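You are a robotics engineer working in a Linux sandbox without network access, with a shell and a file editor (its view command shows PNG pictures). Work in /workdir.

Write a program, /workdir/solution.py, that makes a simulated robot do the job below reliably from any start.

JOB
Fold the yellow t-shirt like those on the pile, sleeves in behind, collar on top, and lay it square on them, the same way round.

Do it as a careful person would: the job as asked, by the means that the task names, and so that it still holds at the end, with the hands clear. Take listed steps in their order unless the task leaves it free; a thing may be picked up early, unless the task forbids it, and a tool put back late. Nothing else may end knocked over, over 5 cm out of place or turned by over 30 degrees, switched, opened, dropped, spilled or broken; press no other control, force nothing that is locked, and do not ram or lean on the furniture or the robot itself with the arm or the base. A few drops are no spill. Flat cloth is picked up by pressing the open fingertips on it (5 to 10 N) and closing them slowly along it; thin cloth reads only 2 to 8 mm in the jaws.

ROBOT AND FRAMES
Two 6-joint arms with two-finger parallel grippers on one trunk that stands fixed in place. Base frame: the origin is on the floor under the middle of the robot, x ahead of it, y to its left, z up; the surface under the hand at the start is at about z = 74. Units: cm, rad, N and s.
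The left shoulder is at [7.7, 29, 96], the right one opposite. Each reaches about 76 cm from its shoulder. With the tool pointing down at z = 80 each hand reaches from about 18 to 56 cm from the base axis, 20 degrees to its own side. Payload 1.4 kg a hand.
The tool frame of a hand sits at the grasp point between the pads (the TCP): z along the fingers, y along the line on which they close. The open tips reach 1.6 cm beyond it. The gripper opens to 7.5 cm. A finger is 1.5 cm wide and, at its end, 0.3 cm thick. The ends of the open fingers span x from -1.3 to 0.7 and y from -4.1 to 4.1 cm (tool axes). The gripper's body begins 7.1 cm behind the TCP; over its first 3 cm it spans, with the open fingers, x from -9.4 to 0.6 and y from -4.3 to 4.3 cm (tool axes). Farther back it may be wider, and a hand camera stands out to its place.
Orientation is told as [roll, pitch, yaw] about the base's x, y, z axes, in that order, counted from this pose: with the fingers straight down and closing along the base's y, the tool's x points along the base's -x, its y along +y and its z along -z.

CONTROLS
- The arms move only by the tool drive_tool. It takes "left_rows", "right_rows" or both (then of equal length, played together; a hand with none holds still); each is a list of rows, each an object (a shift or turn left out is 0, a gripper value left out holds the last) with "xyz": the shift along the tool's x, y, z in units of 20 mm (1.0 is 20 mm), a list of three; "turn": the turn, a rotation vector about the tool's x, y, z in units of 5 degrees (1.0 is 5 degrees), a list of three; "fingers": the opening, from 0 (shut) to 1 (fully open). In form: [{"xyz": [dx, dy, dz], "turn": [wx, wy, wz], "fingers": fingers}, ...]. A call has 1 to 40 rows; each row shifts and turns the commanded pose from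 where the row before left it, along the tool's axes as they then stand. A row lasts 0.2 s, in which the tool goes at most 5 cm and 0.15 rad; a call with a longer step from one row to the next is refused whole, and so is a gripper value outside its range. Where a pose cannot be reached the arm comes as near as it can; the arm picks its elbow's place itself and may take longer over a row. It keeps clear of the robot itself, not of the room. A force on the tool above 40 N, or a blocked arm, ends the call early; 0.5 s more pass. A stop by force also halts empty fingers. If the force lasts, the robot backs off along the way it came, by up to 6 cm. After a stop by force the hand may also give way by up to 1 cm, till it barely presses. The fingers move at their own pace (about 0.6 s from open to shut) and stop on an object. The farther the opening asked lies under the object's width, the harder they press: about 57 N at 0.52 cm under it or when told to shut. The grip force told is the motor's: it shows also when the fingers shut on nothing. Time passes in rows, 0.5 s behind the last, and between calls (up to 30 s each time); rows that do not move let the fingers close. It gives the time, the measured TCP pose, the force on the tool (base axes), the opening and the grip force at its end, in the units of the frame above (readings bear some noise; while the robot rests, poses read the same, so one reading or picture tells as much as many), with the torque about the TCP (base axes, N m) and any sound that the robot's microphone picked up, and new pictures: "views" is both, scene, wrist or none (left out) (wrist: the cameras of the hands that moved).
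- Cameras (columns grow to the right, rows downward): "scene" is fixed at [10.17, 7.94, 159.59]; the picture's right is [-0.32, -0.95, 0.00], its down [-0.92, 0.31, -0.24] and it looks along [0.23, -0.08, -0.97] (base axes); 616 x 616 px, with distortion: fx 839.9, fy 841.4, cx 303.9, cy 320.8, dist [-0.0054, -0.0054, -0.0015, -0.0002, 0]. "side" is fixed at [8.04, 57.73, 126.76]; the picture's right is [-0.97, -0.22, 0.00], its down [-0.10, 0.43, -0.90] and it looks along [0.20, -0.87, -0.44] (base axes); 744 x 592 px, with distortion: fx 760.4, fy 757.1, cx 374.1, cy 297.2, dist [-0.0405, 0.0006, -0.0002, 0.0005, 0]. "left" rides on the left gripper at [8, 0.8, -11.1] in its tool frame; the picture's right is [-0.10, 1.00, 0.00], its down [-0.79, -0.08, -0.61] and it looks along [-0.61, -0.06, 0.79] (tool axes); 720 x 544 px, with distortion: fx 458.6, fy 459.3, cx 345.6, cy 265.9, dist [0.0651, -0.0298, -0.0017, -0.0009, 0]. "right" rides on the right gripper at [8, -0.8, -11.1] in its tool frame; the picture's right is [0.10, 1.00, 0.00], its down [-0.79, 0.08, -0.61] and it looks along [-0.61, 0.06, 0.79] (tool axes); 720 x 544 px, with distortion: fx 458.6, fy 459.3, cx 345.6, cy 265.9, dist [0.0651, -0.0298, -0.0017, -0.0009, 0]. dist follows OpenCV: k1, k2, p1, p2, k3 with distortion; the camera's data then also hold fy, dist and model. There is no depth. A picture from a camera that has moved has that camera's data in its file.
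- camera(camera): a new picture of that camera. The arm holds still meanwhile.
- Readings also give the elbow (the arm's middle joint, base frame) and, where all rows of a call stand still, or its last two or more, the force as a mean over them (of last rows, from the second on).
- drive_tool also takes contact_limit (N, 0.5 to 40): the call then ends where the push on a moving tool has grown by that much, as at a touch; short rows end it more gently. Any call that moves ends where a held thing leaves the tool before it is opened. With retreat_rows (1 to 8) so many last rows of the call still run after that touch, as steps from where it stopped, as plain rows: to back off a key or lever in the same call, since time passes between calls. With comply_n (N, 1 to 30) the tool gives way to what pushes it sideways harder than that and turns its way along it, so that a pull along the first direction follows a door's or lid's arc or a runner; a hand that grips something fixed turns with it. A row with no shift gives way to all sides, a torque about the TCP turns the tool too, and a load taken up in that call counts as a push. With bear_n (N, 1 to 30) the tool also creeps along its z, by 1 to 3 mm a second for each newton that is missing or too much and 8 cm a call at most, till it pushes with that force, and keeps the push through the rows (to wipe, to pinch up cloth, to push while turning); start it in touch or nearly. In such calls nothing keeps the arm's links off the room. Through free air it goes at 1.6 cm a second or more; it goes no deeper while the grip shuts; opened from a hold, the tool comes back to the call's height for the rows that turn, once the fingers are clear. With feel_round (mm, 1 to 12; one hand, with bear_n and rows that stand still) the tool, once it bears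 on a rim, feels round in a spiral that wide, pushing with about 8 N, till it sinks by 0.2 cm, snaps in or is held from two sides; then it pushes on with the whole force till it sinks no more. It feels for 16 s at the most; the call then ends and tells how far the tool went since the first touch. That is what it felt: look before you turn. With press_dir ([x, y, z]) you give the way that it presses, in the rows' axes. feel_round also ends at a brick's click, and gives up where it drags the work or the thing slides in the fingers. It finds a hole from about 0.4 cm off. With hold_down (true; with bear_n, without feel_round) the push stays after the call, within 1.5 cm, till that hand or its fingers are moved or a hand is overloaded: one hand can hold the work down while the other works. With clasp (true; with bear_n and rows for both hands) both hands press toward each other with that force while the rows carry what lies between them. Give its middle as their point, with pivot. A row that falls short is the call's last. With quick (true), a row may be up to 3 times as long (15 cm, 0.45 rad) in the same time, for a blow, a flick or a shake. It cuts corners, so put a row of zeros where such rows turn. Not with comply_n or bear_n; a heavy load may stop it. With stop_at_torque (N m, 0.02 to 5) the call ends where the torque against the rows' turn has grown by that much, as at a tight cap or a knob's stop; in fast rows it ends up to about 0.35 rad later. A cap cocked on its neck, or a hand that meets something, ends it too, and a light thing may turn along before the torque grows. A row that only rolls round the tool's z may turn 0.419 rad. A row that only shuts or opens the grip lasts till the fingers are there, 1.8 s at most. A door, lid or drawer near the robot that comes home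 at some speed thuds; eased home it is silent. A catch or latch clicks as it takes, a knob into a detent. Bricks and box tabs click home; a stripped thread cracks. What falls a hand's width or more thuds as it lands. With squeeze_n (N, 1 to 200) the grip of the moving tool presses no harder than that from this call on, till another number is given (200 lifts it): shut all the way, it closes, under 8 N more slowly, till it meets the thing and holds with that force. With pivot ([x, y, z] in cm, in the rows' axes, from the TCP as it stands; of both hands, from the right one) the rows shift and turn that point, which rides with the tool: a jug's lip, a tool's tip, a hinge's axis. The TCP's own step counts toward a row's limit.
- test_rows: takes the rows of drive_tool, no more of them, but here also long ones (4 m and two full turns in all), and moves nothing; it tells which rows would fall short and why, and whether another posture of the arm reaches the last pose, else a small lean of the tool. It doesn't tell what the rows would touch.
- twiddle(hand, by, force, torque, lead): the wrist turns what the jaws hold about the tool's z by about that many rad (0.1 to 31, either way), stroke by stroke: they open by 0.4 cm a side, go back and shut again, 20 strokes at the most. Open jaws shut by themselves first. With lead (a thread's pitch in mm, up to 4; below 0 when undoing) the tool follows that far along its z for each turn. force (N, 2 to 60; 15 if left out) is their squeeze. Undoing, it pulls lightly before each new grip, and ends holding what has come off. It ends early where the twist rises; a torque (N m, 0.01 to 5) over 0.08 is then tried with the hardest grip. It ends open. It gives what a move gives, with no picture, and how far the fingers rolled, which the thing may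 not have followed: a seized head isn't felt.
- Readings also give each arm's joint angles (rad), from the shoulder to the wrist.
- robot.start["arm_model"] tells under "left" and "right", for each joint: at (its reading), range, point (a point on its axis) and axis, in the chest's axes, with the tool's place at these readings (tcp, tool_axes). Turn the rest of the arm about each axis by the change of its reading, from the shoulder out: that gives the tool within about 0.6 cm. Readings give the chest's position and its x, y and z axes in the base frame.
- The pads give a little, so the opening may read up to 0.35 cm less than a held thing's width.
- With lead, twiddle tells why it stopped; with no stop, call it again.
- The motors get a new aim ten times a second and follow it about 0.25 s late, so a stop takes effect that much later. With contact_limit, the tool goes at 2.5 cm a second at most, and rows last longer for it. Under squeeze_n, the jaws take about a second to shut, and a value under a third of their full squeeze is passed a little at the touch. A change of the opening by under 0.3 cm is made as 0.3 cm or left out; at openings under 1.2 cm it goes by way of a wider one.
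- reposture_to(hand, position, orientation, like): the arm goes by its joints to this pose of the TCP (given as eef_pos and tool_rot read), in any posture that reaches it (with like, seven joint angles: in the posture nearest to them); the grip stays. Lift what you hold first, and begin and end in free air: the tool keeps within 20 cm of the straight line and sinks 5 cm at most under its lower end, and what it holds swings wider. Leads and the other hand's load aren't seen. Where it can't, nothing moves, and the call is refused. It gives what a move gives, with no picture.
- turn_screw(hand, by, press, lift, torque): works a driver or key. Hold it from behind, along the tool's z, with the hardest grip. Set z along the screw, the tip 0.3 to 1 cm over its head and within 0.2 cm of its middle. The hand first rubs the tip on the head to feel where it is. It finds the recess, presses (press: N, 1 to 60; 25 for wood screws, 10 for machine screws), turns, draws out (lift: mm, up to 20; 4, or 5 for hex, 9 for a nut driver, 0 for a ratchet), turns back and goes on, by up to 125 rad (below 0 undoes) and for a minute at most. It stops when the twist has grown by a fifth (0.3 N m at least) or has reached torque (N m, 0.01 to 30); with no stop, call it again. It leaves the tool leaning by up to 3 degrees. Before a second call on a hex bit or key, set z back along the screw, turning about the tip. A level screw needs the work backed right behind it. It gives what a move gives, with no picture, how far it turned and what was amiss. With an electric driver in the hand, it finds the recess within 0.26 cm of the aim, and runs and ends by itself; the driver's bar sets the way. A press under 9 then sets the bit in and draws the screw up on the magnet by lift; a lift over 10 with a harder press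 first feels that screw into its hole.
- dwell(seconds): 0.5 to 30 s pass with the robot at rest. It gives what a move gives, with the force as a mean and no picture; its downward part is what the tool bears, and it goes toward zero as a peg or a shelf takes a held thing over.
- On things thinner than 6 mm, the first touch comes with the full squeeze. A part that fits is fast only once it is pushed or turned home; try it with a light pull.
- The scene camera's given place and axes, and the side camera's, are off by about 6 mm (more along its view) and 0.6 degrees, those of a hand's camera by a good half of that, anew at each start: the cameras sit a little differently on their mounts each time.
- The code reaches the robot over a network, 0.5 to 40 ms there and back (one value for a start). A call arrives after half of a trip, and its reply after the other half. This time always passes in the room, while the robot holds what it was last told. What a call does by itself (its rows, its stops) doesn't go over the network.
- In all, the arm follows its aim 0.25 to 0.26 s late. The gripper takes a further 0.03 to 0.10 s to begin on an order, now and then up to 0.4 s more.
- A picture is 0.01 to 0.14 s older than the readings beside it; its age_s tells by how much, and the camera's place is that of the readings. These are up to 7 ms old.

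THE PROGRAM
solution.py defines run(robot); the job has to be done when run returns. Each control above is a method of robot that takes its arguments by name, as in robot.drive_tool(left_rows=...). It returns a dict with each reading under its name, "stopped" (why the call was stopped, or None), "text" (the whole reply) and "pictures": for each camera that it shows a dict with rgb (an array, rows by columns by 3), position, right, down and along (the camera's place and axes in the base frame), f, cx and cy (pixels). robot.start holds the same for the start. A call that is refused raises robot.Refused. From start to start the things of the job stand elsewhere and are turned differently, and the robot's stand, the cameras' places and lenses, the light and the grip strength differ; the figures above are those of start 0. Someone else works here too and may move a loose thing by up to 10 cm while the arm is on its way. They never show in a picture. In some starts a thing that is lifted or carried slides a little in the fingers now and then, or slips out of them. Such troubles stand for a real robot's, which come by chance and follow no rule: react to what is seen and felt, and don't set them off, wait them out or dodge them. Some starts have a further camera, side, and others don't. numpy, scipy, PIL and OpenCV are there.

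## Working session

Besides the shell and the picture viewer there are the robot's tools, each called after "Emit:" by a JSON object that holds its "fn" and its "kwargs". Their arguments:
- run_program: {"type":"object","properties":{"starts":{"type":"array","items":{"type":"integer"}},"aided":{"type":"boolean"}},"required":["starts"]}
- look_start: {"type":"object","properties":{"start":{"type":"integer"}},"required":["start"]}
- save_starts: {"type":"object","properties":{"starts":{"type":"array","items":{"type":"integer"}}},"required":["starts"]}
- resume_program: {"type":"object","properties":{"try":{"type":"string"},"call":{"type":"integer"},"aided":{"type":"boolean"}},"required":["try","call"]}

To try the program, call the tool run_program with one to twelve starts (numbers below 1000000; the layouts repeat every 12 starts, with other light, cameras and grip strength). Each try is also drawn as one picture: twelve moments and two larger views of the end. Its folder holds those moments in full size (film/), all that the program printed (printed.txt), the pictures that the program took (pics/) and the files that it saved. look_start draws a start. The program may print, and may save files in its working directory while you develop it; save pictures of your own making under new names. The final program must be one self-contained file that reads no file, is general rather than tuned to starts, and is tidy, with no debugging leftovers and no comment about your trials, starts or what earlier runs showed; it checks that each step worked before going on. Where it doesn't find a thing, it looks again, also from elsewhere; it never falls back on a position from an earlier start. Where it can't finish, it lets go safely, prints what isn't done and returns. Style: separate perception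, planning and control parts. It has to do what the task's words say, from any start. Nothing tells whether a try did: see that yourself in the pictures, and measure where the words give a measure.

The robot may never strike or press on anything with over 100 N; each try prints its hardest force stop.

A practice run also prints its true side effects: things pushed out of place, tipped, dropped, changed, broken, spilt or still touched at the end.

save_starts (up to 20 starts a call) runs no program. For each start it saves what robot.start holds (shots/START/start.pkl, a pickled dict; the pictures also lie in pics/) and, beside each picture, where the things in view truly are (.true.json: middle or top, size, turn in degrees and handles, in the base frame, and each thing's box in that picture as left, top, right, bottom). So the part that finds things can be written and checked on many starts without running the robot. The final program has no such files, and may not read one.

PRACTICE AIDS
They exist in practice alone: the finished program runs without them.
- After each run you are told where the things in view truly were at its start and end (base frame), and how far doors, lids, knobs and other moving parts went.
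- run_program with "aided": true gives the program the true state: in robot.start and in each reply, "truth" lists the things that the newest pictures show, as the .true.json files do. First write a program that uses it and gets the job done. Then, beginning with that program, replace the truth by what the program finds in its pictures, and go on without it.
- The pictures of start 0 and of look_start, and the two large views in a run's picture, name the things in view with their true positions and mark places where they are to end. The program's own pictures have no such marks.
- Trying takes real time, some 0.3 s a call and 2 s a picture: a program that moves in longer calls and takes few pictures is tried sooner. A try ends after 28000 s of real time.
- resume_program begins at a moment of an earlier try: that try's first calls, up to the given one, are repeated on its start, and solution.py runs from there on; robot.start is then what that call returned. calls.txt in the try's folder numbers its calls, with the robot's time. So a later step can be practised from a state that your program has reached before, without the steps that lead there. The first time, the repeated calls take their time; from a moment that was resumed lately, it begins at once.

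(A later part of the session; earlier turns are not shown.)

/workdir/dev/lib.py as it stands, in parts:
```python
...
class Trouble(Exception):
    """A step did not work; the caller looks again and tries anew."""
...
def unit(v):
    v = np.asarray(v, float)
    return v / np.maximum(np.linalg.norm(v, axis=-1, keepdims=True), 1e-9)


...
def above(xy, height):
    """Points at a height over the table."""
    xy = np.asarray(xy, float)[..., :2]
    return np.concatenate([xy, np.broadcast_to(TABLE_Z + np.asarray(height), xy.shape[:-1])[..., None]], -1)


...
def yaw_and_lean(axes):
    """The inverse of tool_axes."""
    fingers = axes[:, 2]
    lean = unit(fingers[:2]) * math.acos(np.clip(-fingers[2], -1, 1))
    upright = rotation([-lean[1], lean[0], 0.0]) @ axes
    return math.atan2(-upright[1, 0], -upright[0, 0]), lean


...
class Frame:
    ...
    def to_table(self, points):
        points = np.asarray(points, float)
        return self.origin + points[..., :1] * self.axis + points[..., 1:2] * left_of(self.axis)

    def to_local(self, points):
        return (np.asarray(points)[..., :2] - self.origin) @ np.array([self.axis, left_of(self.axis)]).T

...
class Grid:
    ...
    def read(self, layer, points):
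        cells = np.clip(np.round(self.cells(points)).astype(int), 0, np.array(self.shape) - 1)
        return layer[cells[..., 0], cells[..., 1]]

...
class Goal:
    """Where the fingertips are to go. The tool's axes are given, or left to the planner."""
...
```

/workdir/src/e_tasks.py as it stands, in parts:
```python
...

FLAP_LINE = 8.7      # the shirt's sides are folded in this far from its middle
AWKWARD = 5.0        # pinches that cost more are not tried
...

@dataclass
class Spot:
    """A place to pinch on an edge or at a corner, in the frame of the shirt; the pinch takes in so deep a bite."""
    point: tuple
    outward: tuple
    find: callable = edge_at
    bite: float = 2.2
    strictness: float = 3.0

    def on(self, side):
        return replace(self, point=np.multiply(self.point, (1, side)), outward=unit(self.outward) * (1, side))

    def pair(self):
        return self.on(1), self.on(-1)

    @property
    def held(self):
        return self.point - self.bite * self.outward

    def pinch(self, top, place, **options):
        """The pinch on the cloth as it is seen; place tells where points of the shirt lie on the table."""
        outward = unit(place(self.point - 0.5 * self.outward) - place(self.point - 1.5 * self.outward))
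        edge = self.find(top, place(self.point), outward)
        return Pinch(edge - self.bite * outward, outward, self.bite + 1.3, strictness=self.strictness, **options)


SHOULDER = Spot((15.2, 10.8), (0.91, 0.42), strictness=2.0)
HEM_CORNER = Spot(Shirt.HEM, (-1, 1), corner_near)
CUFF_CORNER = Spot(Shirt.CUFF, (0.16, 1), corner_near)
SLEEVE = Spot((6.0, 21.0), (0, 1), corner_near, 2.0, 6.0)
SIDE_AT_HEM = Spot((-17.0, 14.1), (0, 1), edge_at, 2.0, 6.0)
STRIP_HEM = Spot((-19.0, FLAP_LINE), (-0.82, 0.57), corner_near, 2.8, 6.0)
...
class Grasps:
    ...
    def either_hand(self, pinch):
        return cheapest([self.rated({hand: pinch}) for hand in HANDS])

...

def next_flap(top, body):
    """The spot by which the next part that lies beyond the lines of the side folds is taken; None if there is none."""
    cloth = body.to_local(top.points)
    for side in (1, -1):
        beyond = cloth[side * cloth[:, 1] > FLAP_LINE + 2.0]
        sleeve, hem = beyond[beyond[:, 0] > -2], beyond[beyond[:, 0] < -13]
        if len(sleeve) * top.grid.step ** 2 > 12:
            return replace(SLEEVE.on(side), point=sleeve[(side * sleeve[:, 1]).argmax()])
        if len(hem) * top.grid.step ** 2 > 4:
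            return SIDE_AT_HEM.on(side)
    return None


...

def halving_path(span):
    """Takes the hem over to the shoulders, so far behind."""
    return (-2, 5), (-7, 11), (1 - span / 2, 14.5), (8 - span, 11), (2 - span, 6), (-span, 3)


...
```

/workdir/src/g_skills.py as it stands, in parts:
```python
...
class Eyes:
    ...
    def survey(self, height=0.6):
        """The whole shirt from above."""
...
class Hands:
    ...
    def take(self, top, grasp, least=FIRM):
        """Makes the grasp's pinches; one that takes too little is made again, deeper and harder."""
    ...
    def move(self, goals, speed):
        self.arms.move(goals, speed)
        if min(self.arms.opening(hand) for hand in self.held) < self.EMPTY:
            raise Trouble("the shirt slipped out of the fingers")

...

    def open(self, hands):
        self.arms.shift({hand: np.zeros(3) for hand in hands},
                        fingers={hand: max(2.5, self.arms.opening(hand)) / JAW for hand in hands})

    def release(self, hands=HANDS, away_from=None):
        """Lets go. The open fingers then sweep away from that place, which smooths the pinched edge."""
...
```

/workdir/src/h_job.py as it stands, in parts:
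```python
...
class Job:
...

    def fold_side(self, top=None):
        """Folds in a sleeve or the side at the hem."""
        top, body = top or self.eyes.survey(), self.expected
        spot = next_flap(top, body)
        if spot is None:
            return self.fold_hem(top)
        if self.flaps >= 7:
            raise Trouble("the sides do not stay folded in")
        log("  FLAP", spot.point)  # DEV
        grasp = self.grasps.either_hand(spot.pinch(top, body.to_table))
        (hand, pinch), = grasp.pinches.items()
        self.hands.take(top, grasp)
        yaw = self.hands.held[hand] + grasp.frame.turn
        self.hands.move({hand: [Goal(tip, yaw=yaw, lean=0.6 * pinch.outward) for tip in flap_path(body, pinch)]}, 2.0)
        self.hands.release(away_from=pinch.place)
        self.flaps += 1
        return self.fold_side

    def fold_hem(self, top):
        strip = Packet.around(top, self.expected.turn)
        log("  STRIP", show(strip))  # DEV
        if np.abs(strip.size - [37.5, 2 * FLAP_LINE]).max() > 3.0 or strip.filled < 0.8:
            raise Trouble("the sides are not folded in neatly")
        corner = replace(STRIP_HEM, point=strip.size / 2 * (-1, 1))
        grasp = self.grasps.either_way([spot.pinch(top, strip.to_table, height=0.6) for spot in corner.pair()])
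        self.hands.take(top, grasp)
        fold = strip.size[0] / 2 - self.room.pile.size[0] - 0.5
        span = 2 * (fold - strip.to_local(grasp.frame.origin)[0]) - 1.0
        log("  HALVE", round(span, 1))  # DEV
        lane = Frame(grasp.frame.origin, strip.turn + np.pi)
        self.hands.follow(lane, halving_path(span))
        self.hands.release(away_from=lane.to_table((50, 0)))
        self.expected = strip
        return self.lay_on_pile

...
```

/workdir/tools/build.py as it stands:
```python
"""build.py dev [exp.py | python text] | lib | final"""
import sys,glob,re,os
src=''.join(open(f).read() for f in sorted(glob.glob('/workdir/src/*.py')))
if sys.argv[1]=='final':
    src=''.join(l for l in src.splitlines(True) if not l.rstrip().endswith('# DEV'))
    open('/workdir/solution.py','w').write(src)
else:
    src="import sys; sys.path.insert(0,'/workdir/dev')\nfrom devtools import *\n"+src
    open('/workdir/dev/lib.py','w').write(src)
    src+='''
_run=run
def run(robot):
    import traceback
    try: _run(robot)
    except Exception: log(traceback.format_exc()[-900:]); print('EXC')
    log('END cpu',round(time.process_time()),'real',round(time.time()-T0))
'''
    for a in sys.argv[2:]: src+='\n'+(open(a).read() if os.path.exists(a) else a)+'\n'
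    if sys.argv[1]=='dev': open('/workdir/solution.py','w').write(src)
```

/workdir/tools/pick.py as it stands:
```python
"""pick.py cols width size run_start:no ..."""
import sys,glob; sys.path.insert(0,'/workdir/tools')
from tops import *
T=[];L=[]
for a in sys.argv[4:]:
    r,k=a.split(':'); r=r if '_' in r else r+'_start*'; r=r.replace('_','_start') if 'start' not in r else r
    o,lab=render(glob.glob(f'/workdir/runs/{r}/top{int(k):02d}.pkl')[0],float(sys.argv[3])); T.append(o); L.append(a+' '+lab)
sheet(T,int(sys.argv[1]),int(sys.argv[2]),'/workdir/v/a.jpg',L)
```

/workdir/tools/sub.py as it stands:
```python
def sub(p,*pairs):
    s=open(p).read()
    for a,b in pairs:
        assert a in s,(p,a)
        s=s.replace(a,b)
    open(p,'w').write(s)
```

Emit:
{"fn": "resume_program", "kwargs": {"try": "052_start5", "call": 230, "aided": true}}

```text
start 5: the program ran to its end; ended at 433 s after 57 calls; force stops 0; side effects: none; picture: runs/062_start5/film.png
truly, at the start (base frame, cm): yellow t-shirt middle [38.1, -11.4, 76.2], its own corners (two of the hem, then the upper outer ends) [[31.6, -14.7, 75.7], [32.6, -11.6, 74.1], [37.8, -14.3, 74.1], [35.1, -0.2, 74.1]], the middle of its top edge [41.9, -10.6, 74.4], 24% lying open; folded red t-shirt middle [29.7, -39.1, 79.1], turned -88.0 degrees; folded white t-shirt middle [29.7, -39.6, 77.0], turned -87.0 degrees; folded blue t-shirt middle [30.2, -39.1, 75.0], turned -90.0 degrees
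truly, at the end (base frame, cm): yellow t-shirt middle [42.2, -0.7, 74.8], its own corners (two of the hem, then the upper outer ends) [[56.1, 1.6, 74.6], [58.1, -5.3, 75.1], [33.7, 0.3, 75.5], [34.3, -3.6, 75.3]], the middle of its top edge [25.0, -1.3, 74.2], 58% lying open; folded red t-shirt middle [29.7, -39.1, 79.1], turned -88.0 degrees; folded white t-shirt middle [29.7, -39.6, 77.0], turned -87.0 degrees; folded blue t-shirt middle [30.2, -39.1, 75.0], turned -90.0 degrees
```

Emit:
{"fn": "resume_program", "kwargs": {"try": "052_start5", "call": 230, "aided": true}}

```text
start 5: the program ran to its end; ended at 432 s after 57 calls; force stops 0; side effects: none; picture: runs/063_start5/film.png
truly, at the start (base frame, cm): yellow t-shirt middle [38.1, -11.4, 76.2], its own corners (two of the hem, then the upper outer ends) [[31.6, -14.7, 75.7], [32.6, -11.6, 74.1], [37.8, -14.3, 74.1], [35.1, -0.2, 74.1]], the middle of its top edge [41.9, -10.6, 74.4], 24% lying open; folded red t-shirt middle [29.7, -39.1, 79.1], turned -88.0 degrees; folded white t-shirt middle [29.7, -39.6, 77.0], turned -87.0 degrees; folded blue t-shirt middle [30.2, -39.1, 75.0], turned -90.0 degrees
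truly, at the end (base frame, cm): yellow t-shirt middle [41.7, -0.5, 74.8], its own corners (two of the hem, then the upper outer ends) [[56.7, -1.4, 75.6], [55.6, -1.4, 76.1], [32.2, 1.8, 75.4], [34.2, -2.3, 75.6]], the middle of its top edge [24.8, -1.2, 74.2], 51% lying open; folded red t-shirt middle [29.7, -39.1, 79.1], turned -88.0 degrees; folded white t-shirt middle [29.7, -39.6, 77.0], turned -87.0 degrees; folded blue t-shirt middle [30.2, -39.1, 75.0], turned -90.0 degrees
```

Emit:
{"fn": "resume_program", "kwargs": {"try": "052_start5", "call": 230, "aided": true}}

```text
start 5: the program ran to its end; ended at 431 s after 57 calls; force stops 0; side effects: none; picture: runs/064_start5/film.png
truly, at the start (base frame, cm): yellow t-shirt middle [38.1, -11.4, 76.2], its own corners (two of the hem, then the upper outer ends) [[31.6, -14.7, 75.7], [32.6, -11.6, 74.1], [37.8, -14.3, 74.1], [35.1, -0.2, 74.1]], the middle of its top edge [41.9, -10.6, 74.4], 24% lying open; folded red t-shirt middle [29.7, -39.1, 79.1], turned -88.0 degrees; folded white t-shirt middle [29.7, -39.6, 77.0], turned -87.0 degrees; folded blue t-shirt middle [30.2, -39.1, 75.0], turned -90.0 degrees
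truly, at the end (base frame, cm): yellow t-shirt middle [41.5, -0.7, 74.8], its own corners (two of the hem, then the upper outer ends) [[58.6, 0.9, 75.0], [57.5, -4.3, 77.2], [33.4, -1.4, 74.7], [33.4, -3.5, 75.0]], the middle of its top edge [24.6, -1.1, 74.2], 54% lying open; folded red t-shirt middle [29.7, -39.1, 79.1], turned -88.0 degrees; folded white t-shirt middle [29.7, -39.6, 77.0], turned -87.0 degrees; folded blue t-shirt middle [30.2, -39.1, 75.0], turned -90.0 degrees
```

Emit:
{"fn": "resume_program", "kwargs": {"try": "052_start5", "call": 230, "aided": true}}

```text
start 5: the program ran to its end; ended at 432 s after 57 calls; force stops 0; side effects: none; picture: runs/065_start5/film.png
truly, at the start (base frame, cm): yellow t-shirt middle [38.1, -11.4, 76.2], its own corners (two of the hem, then the upper outer ends) [[31.6, -14.7, 75.7], [32.6, -11.6, 74.1], [37.8, -14.3, 74.1], [35.1, -0.2, 74.1]], the middle of its top edge [41.9, -10.6, 74.4], 24% lying open; folded red t-shirt middle [29.7, -39.1, 79.1], turned -88.0 degrees; folded white t-shirt middle [29.7, -39.6, 77.0], turned -87.0 degrees; folded blue t-shirt middle [30.2, -39.1, 75.0], turned -90.0 degrees
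truly, at the end (base frame, cm): yellow t-shirt middle [42.0, -0.6, 74.8], its own corners (two of the hem, then the upper outer ends) [[56.7, -0.1, 74.6], [53.8, -1.7, 75.1], [34.0, 1.1, 75.5], [34.8, -3.8, 75.0]], the middle of its top edge [24.9, -1.3, 74.2], 53% lying open; folded red t-shirt middle [29.7, -39.1, 79.1], turned -88.0 degrees; folded white t-shirt middle [29.7, -39.6, 77.0], turned -87.0 degrees; folded blue t-shirt middle [30.2, -39.1, 75.0], turned -90.0 degrees
```

```bash
cd /workdir; grep -h "STRIP\|TROUBLE\|weak" runs/06[2-5]*/log.txt; python3 tools/pick.py 4 330 50 062:2 063:2 064:2 065:2 062:3 063:3 064:3 065:3
```

```text
  STRIP (43.2,-0.6,182) size [37.7 21. ] h0.6 fill 0.89 stray 0.5
  STRIP (42.8,-0.4,182) size [37.4 18.6] h0.6 fill 0.90 stray 0.5
  STRIP (42.7,-0.8,183) size [37.4 19.5] h0.6 fill 0.89 stray 0.6
  STRIP (43.1,-0.3,181) size [37.8 19.3] h0.6 fill 0.89 stray 0.4
```

View /workdir/v/a.jpg

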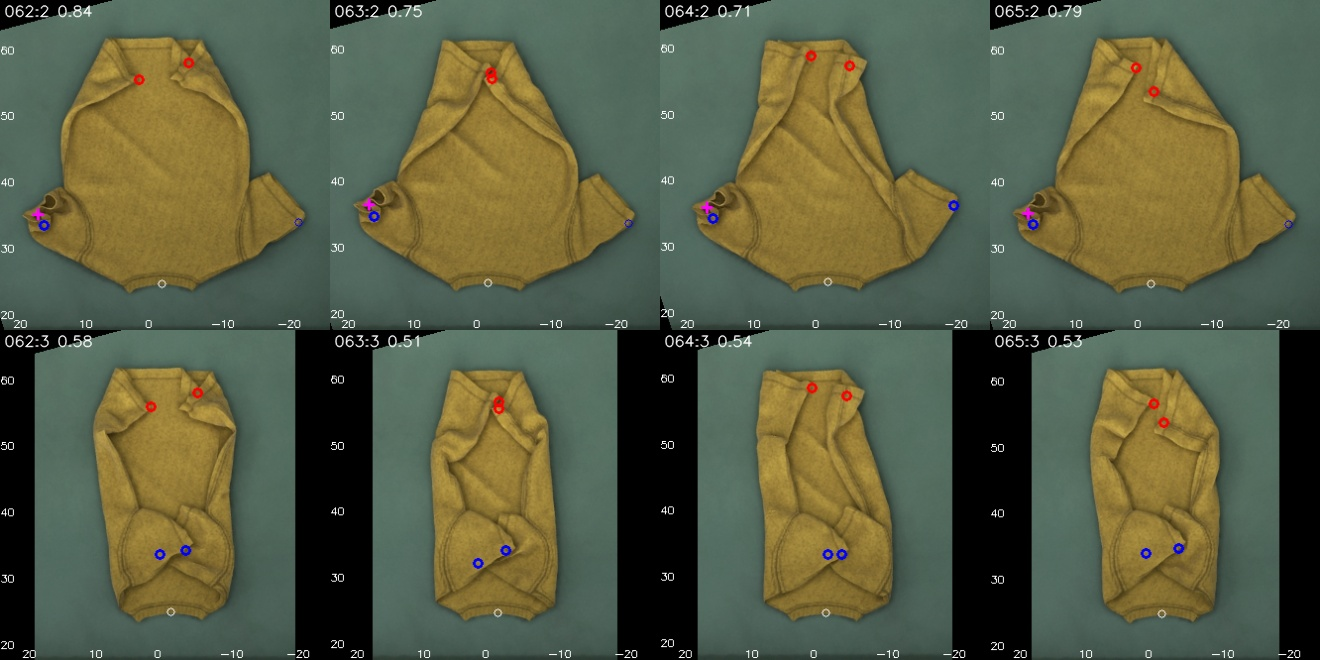

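```bash
cd /workdir && python3 - <<'EOF'
import sys; sys.path.insert(0,'tools')
from sub import sub
s=open('src/e_tasks.py').read()
a=s.index('def next_flap'); b=s.index('def halving_path')
s=s[:a]+'''@dataclass
class Flap:
    """A part of the shirt's side that one hand folds in, drifting so far toward the collar to spare the cloth a pull."""
    spot: Spot
    drift: float

    @classmethod
    def due(cls, top, body):
        """The flaps that are to be folded next: first those at the hem, then the sleeves."""
        cloth, hems, sleeves = body.to_local(top.points), [], []
        for side in (1, -1):
            beyond = cloth[side * cloth[:, 1] > FLAP_LINE + 2.8]
            hem, sleeve = beyond[beyond[:, 0] < -12], beyond[beyond[:, 0] > -2]
            if len(hem) * top.grid.step ** 2 > 5:
                hems.append(cls(SIDE_AT_HEM.on(side), 2.4))
            if len(sleeve) * top.grid.step ** 2 > 10:
                sleeves.append(cls(replace(SLEEVE.on(side), point=sleeve[(side * sleeve[:, 1]).argmax()]), 1.0))
        return hems or sleeves

    def path(self, body, pinch):
        """A low arch over the line of the fold."""
        start = body.to_local(pinch.place)
        across = max(2 * (abs(start[1]) - FLAP_LINE) - 1.0, 3.0)
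        peak = 2.2 + across / 3
        way = start + np.outer((0.17, 0.5, 0.87, 1), (self.drift, -np.sign(start[1]) * across))
        return above(body.to_table(way), (0.55 * peak, peak, 0.65 * peak + 0.3, 2.0))


'''+s[b:]
open('src/e_tasks.py','w').write(s)
sub('src/e_tasks.py',('FLAP_LINE = 8.7 ','FLAP_LINE = 8.3 '),('Spot((-17.0, 14.1)','Spot((-13.0, 14.1)'),('SLEEVE = Spot((6.0, 21.0), (0, 1), corner_near, 2.0, 6.0)','SLEEVE = Spot((6.0, 21.0), (0, 1), corner_near, 2.2, 6.0)'),
 ('SHOULDER = Spot((15.2, 10.8), (0.91, 0.42), strictness=2.0)','SHOULDER = Spot((14.6, 12.5), (0.87, 0.49), strictness=2.0)'))
s=open('src/h_job.py').read()
a=s.index('    def fold_side'); b=s.index('    def fold_hem')
s=s[:a]+'''    def fold_side(self, top=None):
        top, body = top or self.eyes.survey(), self.expected
        flaps = Flap.due(top, body)
        if not flaps:
            return self.fold_hem(top)
        if self.flaps >= 6:
            raise Trouble("the sides do not stay folded in")
        for flap in flaps:
            log("  FLAP", flap.spot.point)  # DEV
            grasp = self.grasps.either_hand(flap.spot.pinch(top, body.to_table))
            (hand, pinch), = grasp.pinches.items()
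            self.hands.take(top, grasp)
            self.hands.turn_over(flap.path(body, pinch), pinch.place)
            self.flaps += 1
        return self.fold_side

'''+s[b:]
open('src/h_job.py','w').write(s)
sub('src/g_skills.py',('''    def open(self, hands):''','''    def turn_over(self, path, start):
        """Takes one hand along a path, with the fingers pointing back to where they took hold, and lets go."""
        (hand,) = self.held
        yaw = yaw_and_lean(self.arms.told[hand][1])[0]
        self.move({hand: [Goal(tip, yaw=yaw, lean=0.6 * unit(start - path[-1, :2])) for tip in path]}, 2.0)
        self.release(away_from=start)

    def open(self, hands):'''))
EOF
python3 tools/build.py dev "CFG['max_t']=560; CFG['stop']=('spread',)"
```

```text
(no output)
```

Emit:
{"fn": "resume_program", "kwargs": {"try": "052_start5", "call": 230, "aided": true}}

```text
start 5: the program ran to its end; ended at 560 s after 143 calls; force stops 1, the hardest at 40 N; side effects: none; picture: runs/066_start5/film.png
truly, at the start (base frame, cm): yellow t-shirt middle [38.1, -11.4, 76.2], its own corners (two of the hem, then the upper outer ends) [[31.6, -14.7, 75.7], [32.6, -11.6, 74.1], [37.8, -14.3, 74.1], [35.1, -0.2, 74.1]], the middle of its top edge [41.9, -10.6, 74.4], 24% lying open; folded red t-shirt middle [29.7, -39.1, 79.1], turned -88.0 degrees; folded white t-shirt middle [29.7, -39.6, 77.0], turned -87.0 degrees; folded blue t-shirt middle [30.2, -39.1, 75.0], turned -90.0 degrees
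truly, at the end (base frame, cm): yellow t-shirt middle [36.6, -2.1, 75.4], its own corners (two of the hem, then the upper outer ends) [[28.3, -0.6, 74.5], [25.5, -6.6, 74.7], [36.8, 0.2, 76.0], [38.0, -1.5, 75.1]], the middle of its top edge [28.1, -1.0, 74.2], 27% lying open; folded red t-shirt middle [29.7, -39.1, 79.1], turned -88.0 degrees; folded blue t-shirt middle [30.2, -39.1, 75.0], turned -90.0 degrees; folded white t-shirt middle [29.7, -39.6, 77.0], turned -87.0 degrees
```

```bash
cd /workdir; sed -n '/STRIP/,$p' runs/066*/log.txt | cut -c1-230; W=330 S=50 C=4 python3 tools/tops.py 066
```

```text
  STRIP (42.8,-0.2,183) size [37.4 19. ] h0.6 fill 0.91 stray 0.6
  pinch {'left': (array([59.2,  3.6]), 0.0, array([ 30., -38.])), 'right': (array([58.4, -4.4]), 0.0, array([25., 41.]))} 2.01
t=436.9 (5s) l:[59.9 5.2 78.2] e[-0.5 0.2 -0.5] 2.0d F[ 4. -2. -2.] w4.1 r:[60.5 -5.6 78.9] e[ 0.3 -0.1 -0.2] 1.6d F[-4. -1. 0.] w4.1  
t=437.6 (0s) l:[60.8 5. 78.7] e[0.4 0. 0.1] 0.6d F[ 5. -0. -1.] w4.1 r:[60.4 -5.7 78.9] e[ 0.3 -0.1 -0.2] 0.8d F[-5. -0. 1.] w4.1  
  close left [-0.4  1.2] 0.26
  close right [ 0.  -0.6] 0.37
t=439.0 (3s) l:[61.  4.6 77.3] e[ 0.4 -0.  0.5] 0.7d F[-3. 2. 1.] w4.1  
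t=443.1 (10s) l:[61.2 2.8 75. ] e[ 0.6 -0.1 -0. ] 2.0d F[3. 2. 5.] w0.11  
  weak left 0.11
t=444.1 (2s) l:[61.3 2.7 75. ] e[ 0.6 -0.3 0. ] 1.9d F[-2. 2. 3.] w2.51  
t=445.0 (3s) l:[60.2 3. 76.1] e[-0.2 0.1 -0.6] 1.3d F[ 2. -1. -1.] w2.51  
t=446.1 (3s) l:[60.5 4.6 76.6] e[-0.3 0.1 -0.6] 2.0d F[ 1. -0. -2.] w5.01  
t=450.5 (11s) l:[60.2 2.4 74.9] e[ 1.3 -0.5 -0. ] 3.1d F[2. 2. 6.] w0.27  
t=451.6 (3s) r:[59.7 -5.2 76.8] e[-0.2 -0.3 -0.3] 0.9d F[ 0. -1. 2.] w4.1  
t=456.0 (14s) r:[59.7 -3.8 74.6] e[1.6 0. 0. ] 4.5d F[ 3. -1. 5.] w0.31  
  HELD [0.27, 0.31] 8.1
  HALVE 29.6
t=461.5 (19s) l:[28.7 2.1 76.3] e[-0.3 0.1 -0.6] 2.0d F[ 0. -0. 2.] w0.25 r:[29.9 -6.3 76.1] e[ 0.3 -0.1 -0.6] 1.7d F[-1. -0. 2.] w0.29  
t=462.5 (3s) l:[28.8 1.9 76.2] e[-0.2 -0.1 -0.6] 1.4d F[-3. 2. 1.] w2.53 r:[29.7 -6.4 75.9] e[ 0.1 -0.2 -0.7] 1.0d F[0. 0. 2.] w2.49  
t=464.8 (6s) l:[25.8 1.6 82.6] e[ 0.3 -0.3 -0.6] 0.5d F[ 0. 0. -1.] w2.55 r:[26.4 -6.6 82.3] e[ 0.2 -0. -0.7] 1.1d F[ 1. 0. -2.] w2.49  
STEP lay_on_pile t 464.8 call 305
t=468.3 (2s) l:[28.5 43.9 99.6] e[ 0.5 -0.1 -0.4] 0.6d F[-2. -1. -1.] w7.5  
t=473.8 (3s) r:[ 22.4 -31.8 100. ] e[-0.1 0.2 -0.6] 1.1d F[-1. 1. -2.] w7.5  
t=474.6 (0s) r:[ 22.4 -31.9 100. ] e[-0.1 0.1 -0.6] 0.7d F[-0. 0. -1.] w7.5  
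  violation 3.26
  violation 5.04
  violation 9.76
  skipped a view
t=476.3 (2s) r:[ 25.1 -31.1 100.5] e[-0.4 0.3 -0.5] 2.0d F[-1. -0. -1.] w7.5  
t=477.1 (0s) r:[ 25.3 -31.3 100.6] e[-0.2 0.2 -0.4] 0.6d F[-2. -0. -2.] w7.5  
t=481.1 (3s) r:[ 23.6 -29.  97. ] e[ 0.2 0.1 -0.3] 2.0d F[ 0. -0. 1.] w7.5  
t=481.9 (1s) r:[ 23.5 -29.1 97. ] e[ 0.2 0.1 -0.3] 1.3d F[-1. -1. 1.] w7.5  
  T [[25.4, -0.7, 74.5], [24.7, -7.0, 75.3], [33.6, 1.6, 75.5], [35.4, 0.0, 75.3]] [25.5, -1.5, 74.2] 0.28 78.1
  SURVEY 4 area 324 t 481.9 cpu 11 real 211
  PILE (29.5,-39.7,2) size [19.2 18. ] h4.5 fill 0.94 stray 0.3
t=484.6 (2s) r:[ 28.2 -43.9 99.7] e[ 0.2 0.1 -0.3] 1.4d F[-2. 1. -2.] w7.5  
  T [[25.4, -0.7, 74.5], [24.7, -7.0, 75.3], [33.6, 1.6, 75.5], [35.4, 0.0, 75.3]] [25.5, -1.5, 74.2] 0.28 78.1
  SURVEY 5 area 330 t 484.6 cpu 11 real 213
  PACKET (33.3,-0.9,187) size [18.1 19.6] h1.5 fill 0.93 stray 0.3
  pinch {'left': (array([28.7,  4.8]), 0.0, array([  5., -42.])), 'right': (array([29.4, -7.6]), 0.0, array([-4., 36.]))} 1.17
t=490.2 (4s) l:[25.7 5. 79. ] e[-0.3 0.4 -0.5] 2.0d F[-0. 0. 1.] w5.31 r:[27. -7.9 79.3] e[ 0.3 -0. -0.4] 1.5d F[-2. -1. 0.] w5.31  
t=490.9 (0s) l:[25.8 4.5 79.3] e[-0.2 -0.1 -0.2] 0.8d F[-0. -0. 2.] w5.31 r:[26.8 -8.1 79.2] e[ 0.1 -0.2 -0.5] 1.0d F[-2. -1. 1.] w5.31  
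  close left [-0.3 -0.9] 0.12
  close right [ 0.4 -0.4] 0.25
t=492.2 (3s) l:[26.  4.6 77.2] e[-0.3 -0. -0.4] 1.1d F[0. 0. 1.] w5.31  
t=497.0 (12s) l:[28.9 3.4 74.7] e[-0. -1.5 -0. ] 3.3d F[-3. 2. 10.] w0.41  
  weak left 0.41
t=498.0 (3s) l:[29.  3.4 74.8] e[ 0. -1.6 -0. ] 3.4d F[-4. 0. 8.] w2.51  
t=498.9 (2s) l:[28.9 4.1 76.5] e[-0. -0.5 -0.5] 1.4d F[ 1. -0. -2.] w2.51  
t=500.2 (3s) l:[26.1 4.9 77.2] e[-0.3 -0.1 -0.6] 1.4d F[ 2. -2. -1.] w6.22  
t=505.2 (17s) l:[29.6 3.9 74.8] e[ 0.2 -1.5 -0. ] 3.8d F[-4. 2. 10.] w0.06  
  weak left 0.06
t=506.1 (5s) l:[29.7 3.9 74.8] e[ 0.2 -1.6 -0. ] 4.1d F[-4. 0. 8.] w2.44  
t=507.1 (2s) l:[29.5 4.7 76.4] e[ 0. -0.4 -0.6] 1.4d F[-1. 0. -2.] w2.46  
t=508.4 (2s) l:[26.5 4.8 77.3] e[-0.1 -0.1 -0.6] 1.5d F[ 1. -1. -1.] w7.08  
t=513.4 (12s) l:[30.6 3.8 74.7] e[ 0.5 -1.6 -0.1] 4.4d F[-3. 1. 11.] w0.01  
  weak left 0.01
t=514.3 (3s) l:[30.5 3.7 74.7] e[ 0.4 -1.7 -0.1] 4.8d F[-3. -0. 10.] w2.51  
t=515.3 (2s) l:[30.2 4.9 76.1] e[ 0. -0.3 -0.6] 1.5d F[-0. 0. -2.] w2.52  
t=516.0 (1s) l:[29.9 5.1 76. ] e[-0.2 -0.1 -0.7] 1.4d F[ 0. -1. -2.] w2.52  
t=518.0 (2s) l:[30.5 5.2 82.4] e[ 0.4 -0. -0.6] 1.2d F[-1. -1. -2.] w2.52  
  TROUBLE a pinch took no hold
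STEP lay_on_pile t 518.0 call 342
t=521.5 (2s) l:[28.8 44.3 99.4] e[ 0.5 0.2 -0.4] 1.0d F[-2. -0. -1.] w7.5  
t=527.2 (3s) r:[ 22.8 -32.2 100.2] e[ 0. -0. -0.4] 0.6d F[ 0. 1. -2.] w7.5  
t=528.0 (0s) r:[ 22.8 -32.2 100.2] e[ 0.  0. -0.4] 0.3d F[ 0. 0. -2.] w7.5  
  violation 3.0
  violation 4.44
  violation 8.26
  skipped a view
t=530.1 (2s) r:[ 25.5 -31.5 100.8] e[-0.4 0.2 -0.4] 1.9d F[-1. 0. -1.] w7.5  
t=530.8 (0s) r:[ 25.7 -31.6 100.8] e[-0.2 0.2 -0.4] 0.6d F[ 0. 1. -2.] w7.5  
t=534.7 (3s) r:[ 20.4 -24.8 96.1] e[-0.1 -0. -0.3] 1.8d F[-0. 0. 1.] w7.5  
t=535.4 (0s) r:[ 20.4 -24.8 96.1] e[-0.1 -0. -0.3] 1.4d F[-0. 0. 1.] w7.5  
  T [[27.5, -0.8, 74.5], [25.2, -6.9, 74.7], [35.9, 0.6, 76.0], [37.3, -1.0, 75.2]] [27.4, -1.1, 74.2] 0.27 78.7
  SURVEY 6 area 314 t 535.4 cpu 14 real 299
  PILE (29.3,-39.5,2) size [18.9 17.7] h5.0 fill 0.94 stray 0.3
t=537.8 (2s) r:[ 28.2 -43.9 99.6] e[ 0.2 0.1 -0.4] 2.0d F[-2. 0. -2.] w7.5  
  T [[27.5, -0.8, 74.5], [25.2, -6.9, 74.7], [35.9, 0.6, 76.0], [37.3, -1.0, 75.2]] [27.4, -1.1, 74.2] 0.27 78.7
  SURVEY 7 area 326 t 537.8 cpu 15 real 301
  PACKET (34.6,-1.9,182) size [19.8 19.2] h1.5 fill 0.86 stray 0.2
  pinch {'left': (array([31. ,  4.2]), 0.0, array([  2., -42.])), 'right': (array([30. , -8.2]), 0.0, array([-1., 36.]))} 1.19
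t=544.1 (4s) l:[27.7 4.1 79.5] e[-0.6 0. -0.2] 1.1d F[0. 1. 2.] w5.31 r:[27. -8.3 79.5] e[-0.4 0.1 -0.2] 0.8d F[-1. -2. 2.] w5.31  
t=544.8 (0s) l:[27.8 4. 79.5] e[-0.5 -0.1 -0.2] 1.1d F[-0. -0. 2.] w5.31 r:[27. -8.3 79.5] e[-0.4 0. -0.2] 0.7d F[ 1. -0. 1.] w5.31  
  close left [-0.3 -0.6] 0.23
  close right [-0.4  0.8] 0.21
t=546.1 (2s) l:[28.3 4.3 77.3] e[-0.6 0.1 -0.3] 1.1d F[-1. -1. 1.] w5.31  
t=550.9 (12s) l:[31.4 3.3 74.8] e[-0.1 -1.1 -0. ] 3.2d F[-2. 0. 7.] w0.01  
  weak left 0.01
t=551.9 (3s) l:[31.3 3.3 74.7] e[-0.2 -1.1 -0.1] 3.3d F[-1. -0. 8.] w2.51  
t=552.8 (2s) l:[31.4 3.9 76.5] e[-0.1 -0.3 -0.6] 1.4d F[ 0. -0. -2.] w2.52  
t=554.1 (3s) l:[28.3 4.6 77.2] e[-0.3 0. -0.6] 1.4d F[ 2. -1. -2.] w6.22  
t=557.3 (6s) l:[28.6 4.1 74.6] e[0. 0. 0.] 0.0d F[1. 0. 1.] w6.22 stopped in row 13 (left hand): the force on the tool passed its limit at 40 N (t 
  TROUBLE a move ended early: stopped in row 13 (left hand): the force on the tool passed its limit at 40 N (the readings are from after the stop); the commanded pose is now the measured one
t=558.0 (2s) l:[28.6 4.1 74.6] e[-0. 0. -0.] 0.0d F[ 1. -0. 2.] w6.22  
t=559.8 (4s) l:[28.6 3.9 80.9] e[ 0. -0.2 -0.1] 0.5d F[-0. 1. -2.] w6.22  
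STEP spread t 559.8 call 373
END cpu 16 real 339
```

View /workdir/v/a.jpg

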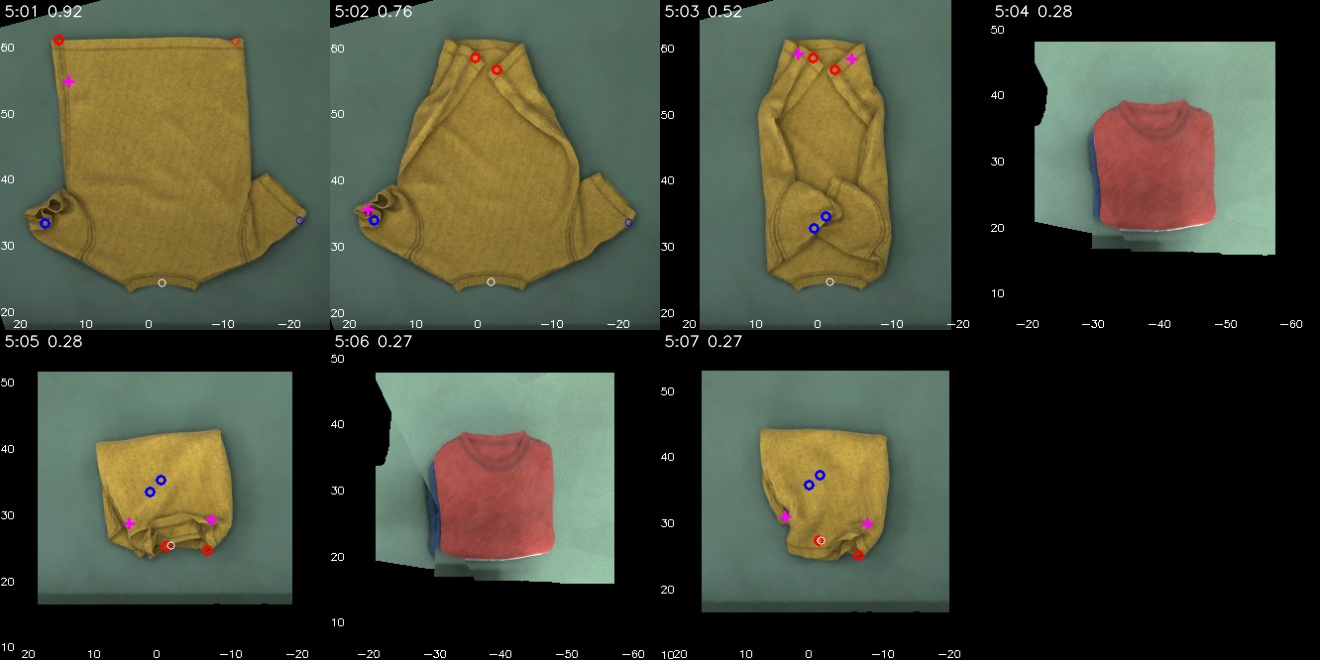

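```bash
cd /workdir && ls runs/066_start5/pics/*.png | tr '\n' ' '; cat tools/sheet.py; python3 tools/pick.py 3 520 28 066:3 066:5 052_1:16; cp v/a.jpg v/b.jpg
```

```text
runs/066_start5/pics/269_scene.png runs/066_start5/pics/273_right.png runs/066_start5/pics/287_left.png runs/066_start5/pics/298_scene.png runs/066_start5/pics/302_right.png runs/066_start5/pics/316_left.png runs/066_start5/pics/326_scene.png runs/066_start5/pics/330_left.png runs/066_start5/pics/331_right.png runs/066_start5/pics/351_right.png runs/066_start5/pics/355_right.png runs/066_start5/pics/360_right.png runs/066_start5/pics/363_scene.png runs/066_start5/pics/367_left.png runs/066_start5/pics/368_right.png runs/066_start5/pics/390_right.png runs/066_start5/pics/394_right.png runs/066_start5/pics/398_right.png runs/066_start5/pics/401_scene.png runs/066_start5/pics/405_left.png runs/066_start5/pics/406_right.png import sys,cv2,numpy as np
def sheet(ims,cols,w,out,labels=None):
    T=[]
    for i,im in enumerate(ims):
        if isinstance(im,str):
            lab=im; im=cv2.imread(im)
        h=int(round(im.shape[0]*w/im.shape[1]))
        im=cv2.resize(im,(w,h),interpolation=cv2.INTER_AREA)
        if labels: cv2.putText(im,str(labels[i]),(4,16),0,0.5,(255,255,255),1,cv2.LINE_AA)
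        T.append(im)
    H=max(t.shape[0] for t in T)
    rows=(len(T)+cols-1)//cols
    S=np.zeros((rows*H,cols*w,3),np.uint8)
    for i,t in enumerate(T):
        S[(i//cols)*H:(i//cols)*H+t.shape[0],(i%cols)*w:(i%cols+1)*w]=t
    cv2.imwrite(out,S)
if __name__=='__main__':
    out,cols,w=sys.argv[1],int(sys.argv[2]),int(sys.argv[3])
    f=sys.argv[4:]
    sheet(f,cols,w,out,[x.replace('/pics','').replace('.png','')[-24:] for x in f])
```

View /workdir/v/b.jpg

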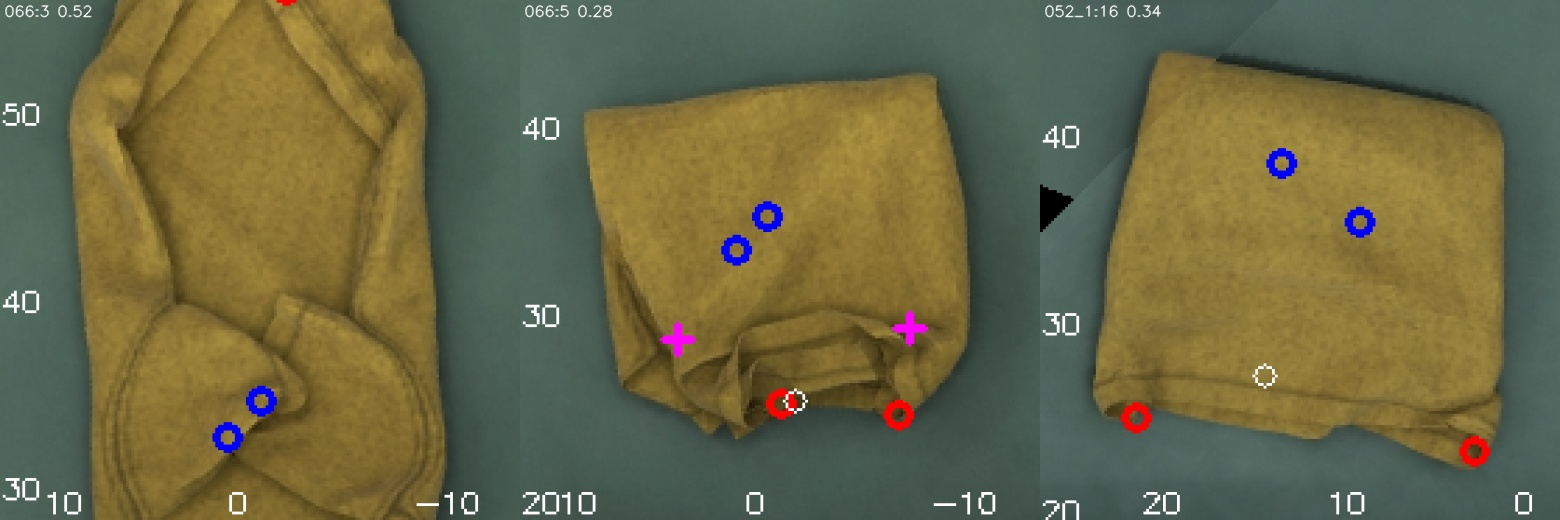

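```bash
cd /workdir && for s in 1 4 5 6; do echo "== $s"; grep "SURVEY\|FLAP\|FLAT\|STRIP" runs/052_start$s/log.txt | sed 's/area.*//' | tr -d '\n' | cut -c1-700; echo; done; python3 tools/pick.py 6 260 50 052_1:10 052_1:11 052_1:12 052_1:13 052_1:14 052_1:16 052_4:8 052_4:9 052_4:10 052_4:11 052_4:12 052_4:13 052_5:10 052_5:11 052_5:12 052_5:13 052_5:14 052_5:16 052_6:7 052_6:8 052_6:9 052_6:10 052_6:11 052_6:12
```

```text
== 1
  SURVEY 1   SURVEY 2   SURVEY 3   SURVEY 4   SURVEY 5   SURVEY 6   SURVEY 7   SURVEY 8   SURVEY 9   FLAT (42.6,12.6,182) folds[] misfit 0.80 [52. 41.] None  SURVEY 10   SURVEY 11   FLAT (44.7,12.6,182) folds[] misfit 0.34 [54. 55.] None  FLAP [ 6.5 21.6]  SURVEY 12   FLAP [-17.   14.1]  SURVEY 13   FLAP [  8.2 -22. ]  SURVEY 14   STRIP (45.4,13.2,183) size [39.3 20.1] h0.6 fill 0.86 stray 1.1  SURVEY 15   SURVEY 16   SURVEY 17   SURVEY 18 

== 4
  SURVEY 1   SURVEY 2   SURVEY 3   SURVEY 4   SURVEY 5   SURVEY 6   SURVEY 7   SURVEY 8   SURVEY 9   FLAT (41.6,0.7,184) folds[] misfit 0.21 [46. 38.] None  FLAP [ 9.1 21.7]  SURVEY 10   FLAP [-17.   14.1]  SURVEY 11   FLAP [  5.9 -19.4]  SURVEY 12   FLAP [-17.  -14.1]  SURVEY 13   STRIP (42.7,0.3,182) size [37.7 20.7] h0.6 fill 0.92 stray 0.8  SURVEY 14   SURVEY 15   FLAT (37.3,-4.0,188) folds[] misfit 2.33 [90. 43.] None  SURVEY 16   SURVEY 17 

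== 5
  SURVEY 1   SURVEY 2   SURVEY 3   SURVEY 4   SURVEY 5   SURVEY 6   SURVEY 7   SURVEY 8   SURVEY 9   SURVEY 10   FLAT (42.3,-0.2,182) folds[] misfit 0.30 [57. 26.] None  FLAP [ 7.9 22.5]  SURVEY 11   FLAP [  6.7 -20.1]  SURVEY 12   FLAP [-17.  -14.1]  SURVEY 13   FLAP [-17.   14.1]  SURVEY 14   STRIP (43.7,-0.4,181) size [38.8 19. ] h0.6 fill 0.91 stray 0.7  SURVEY 15   SURVEY 16   SURVEY 17   SURVEY 18   SURVEY 19   SURVEY 20 

== 6
  SURVEY 1   SURVEY 2   SURVEY 3   SURVEY 4   SURVEY 5   SURVEY 6   SURVEY 7   SURVEY 8   FLAT (47.0,8.0,172) folds[] misfit 0.54 [39. 28.] None  FLAP [ 5.5 19.6]  SURVEY 9   FLAP [-17.   14.1]  SURVEY 10   FLAP [  8.7 -19.4]  SURVEY 11   FLAP [-17.  -14.1]  SURVEY 12   STRIP (48.8,7.6,171) size [37.2 21.6] h0.6 fill 0.92 stray 1.1  SURVEY 13   SURVEY 14   SURVEY 15   SURVEY 16   SURVEY 17   SURVEY 18   FLAT (45.3,6.5,169) folds[] misfit 0.89 [18. 17.] None  SURVEY 19   SURVEY 20   FLAT (47.3,5.2,171) folds[] misfit 0.99 [34. 22.] None  SURVEY 21   SURVEY 22   FLAT (47.7,7.0,169) folds[] misfit 0.31 [41. 41.] None  FLAP [ 5.6 19.6]
```

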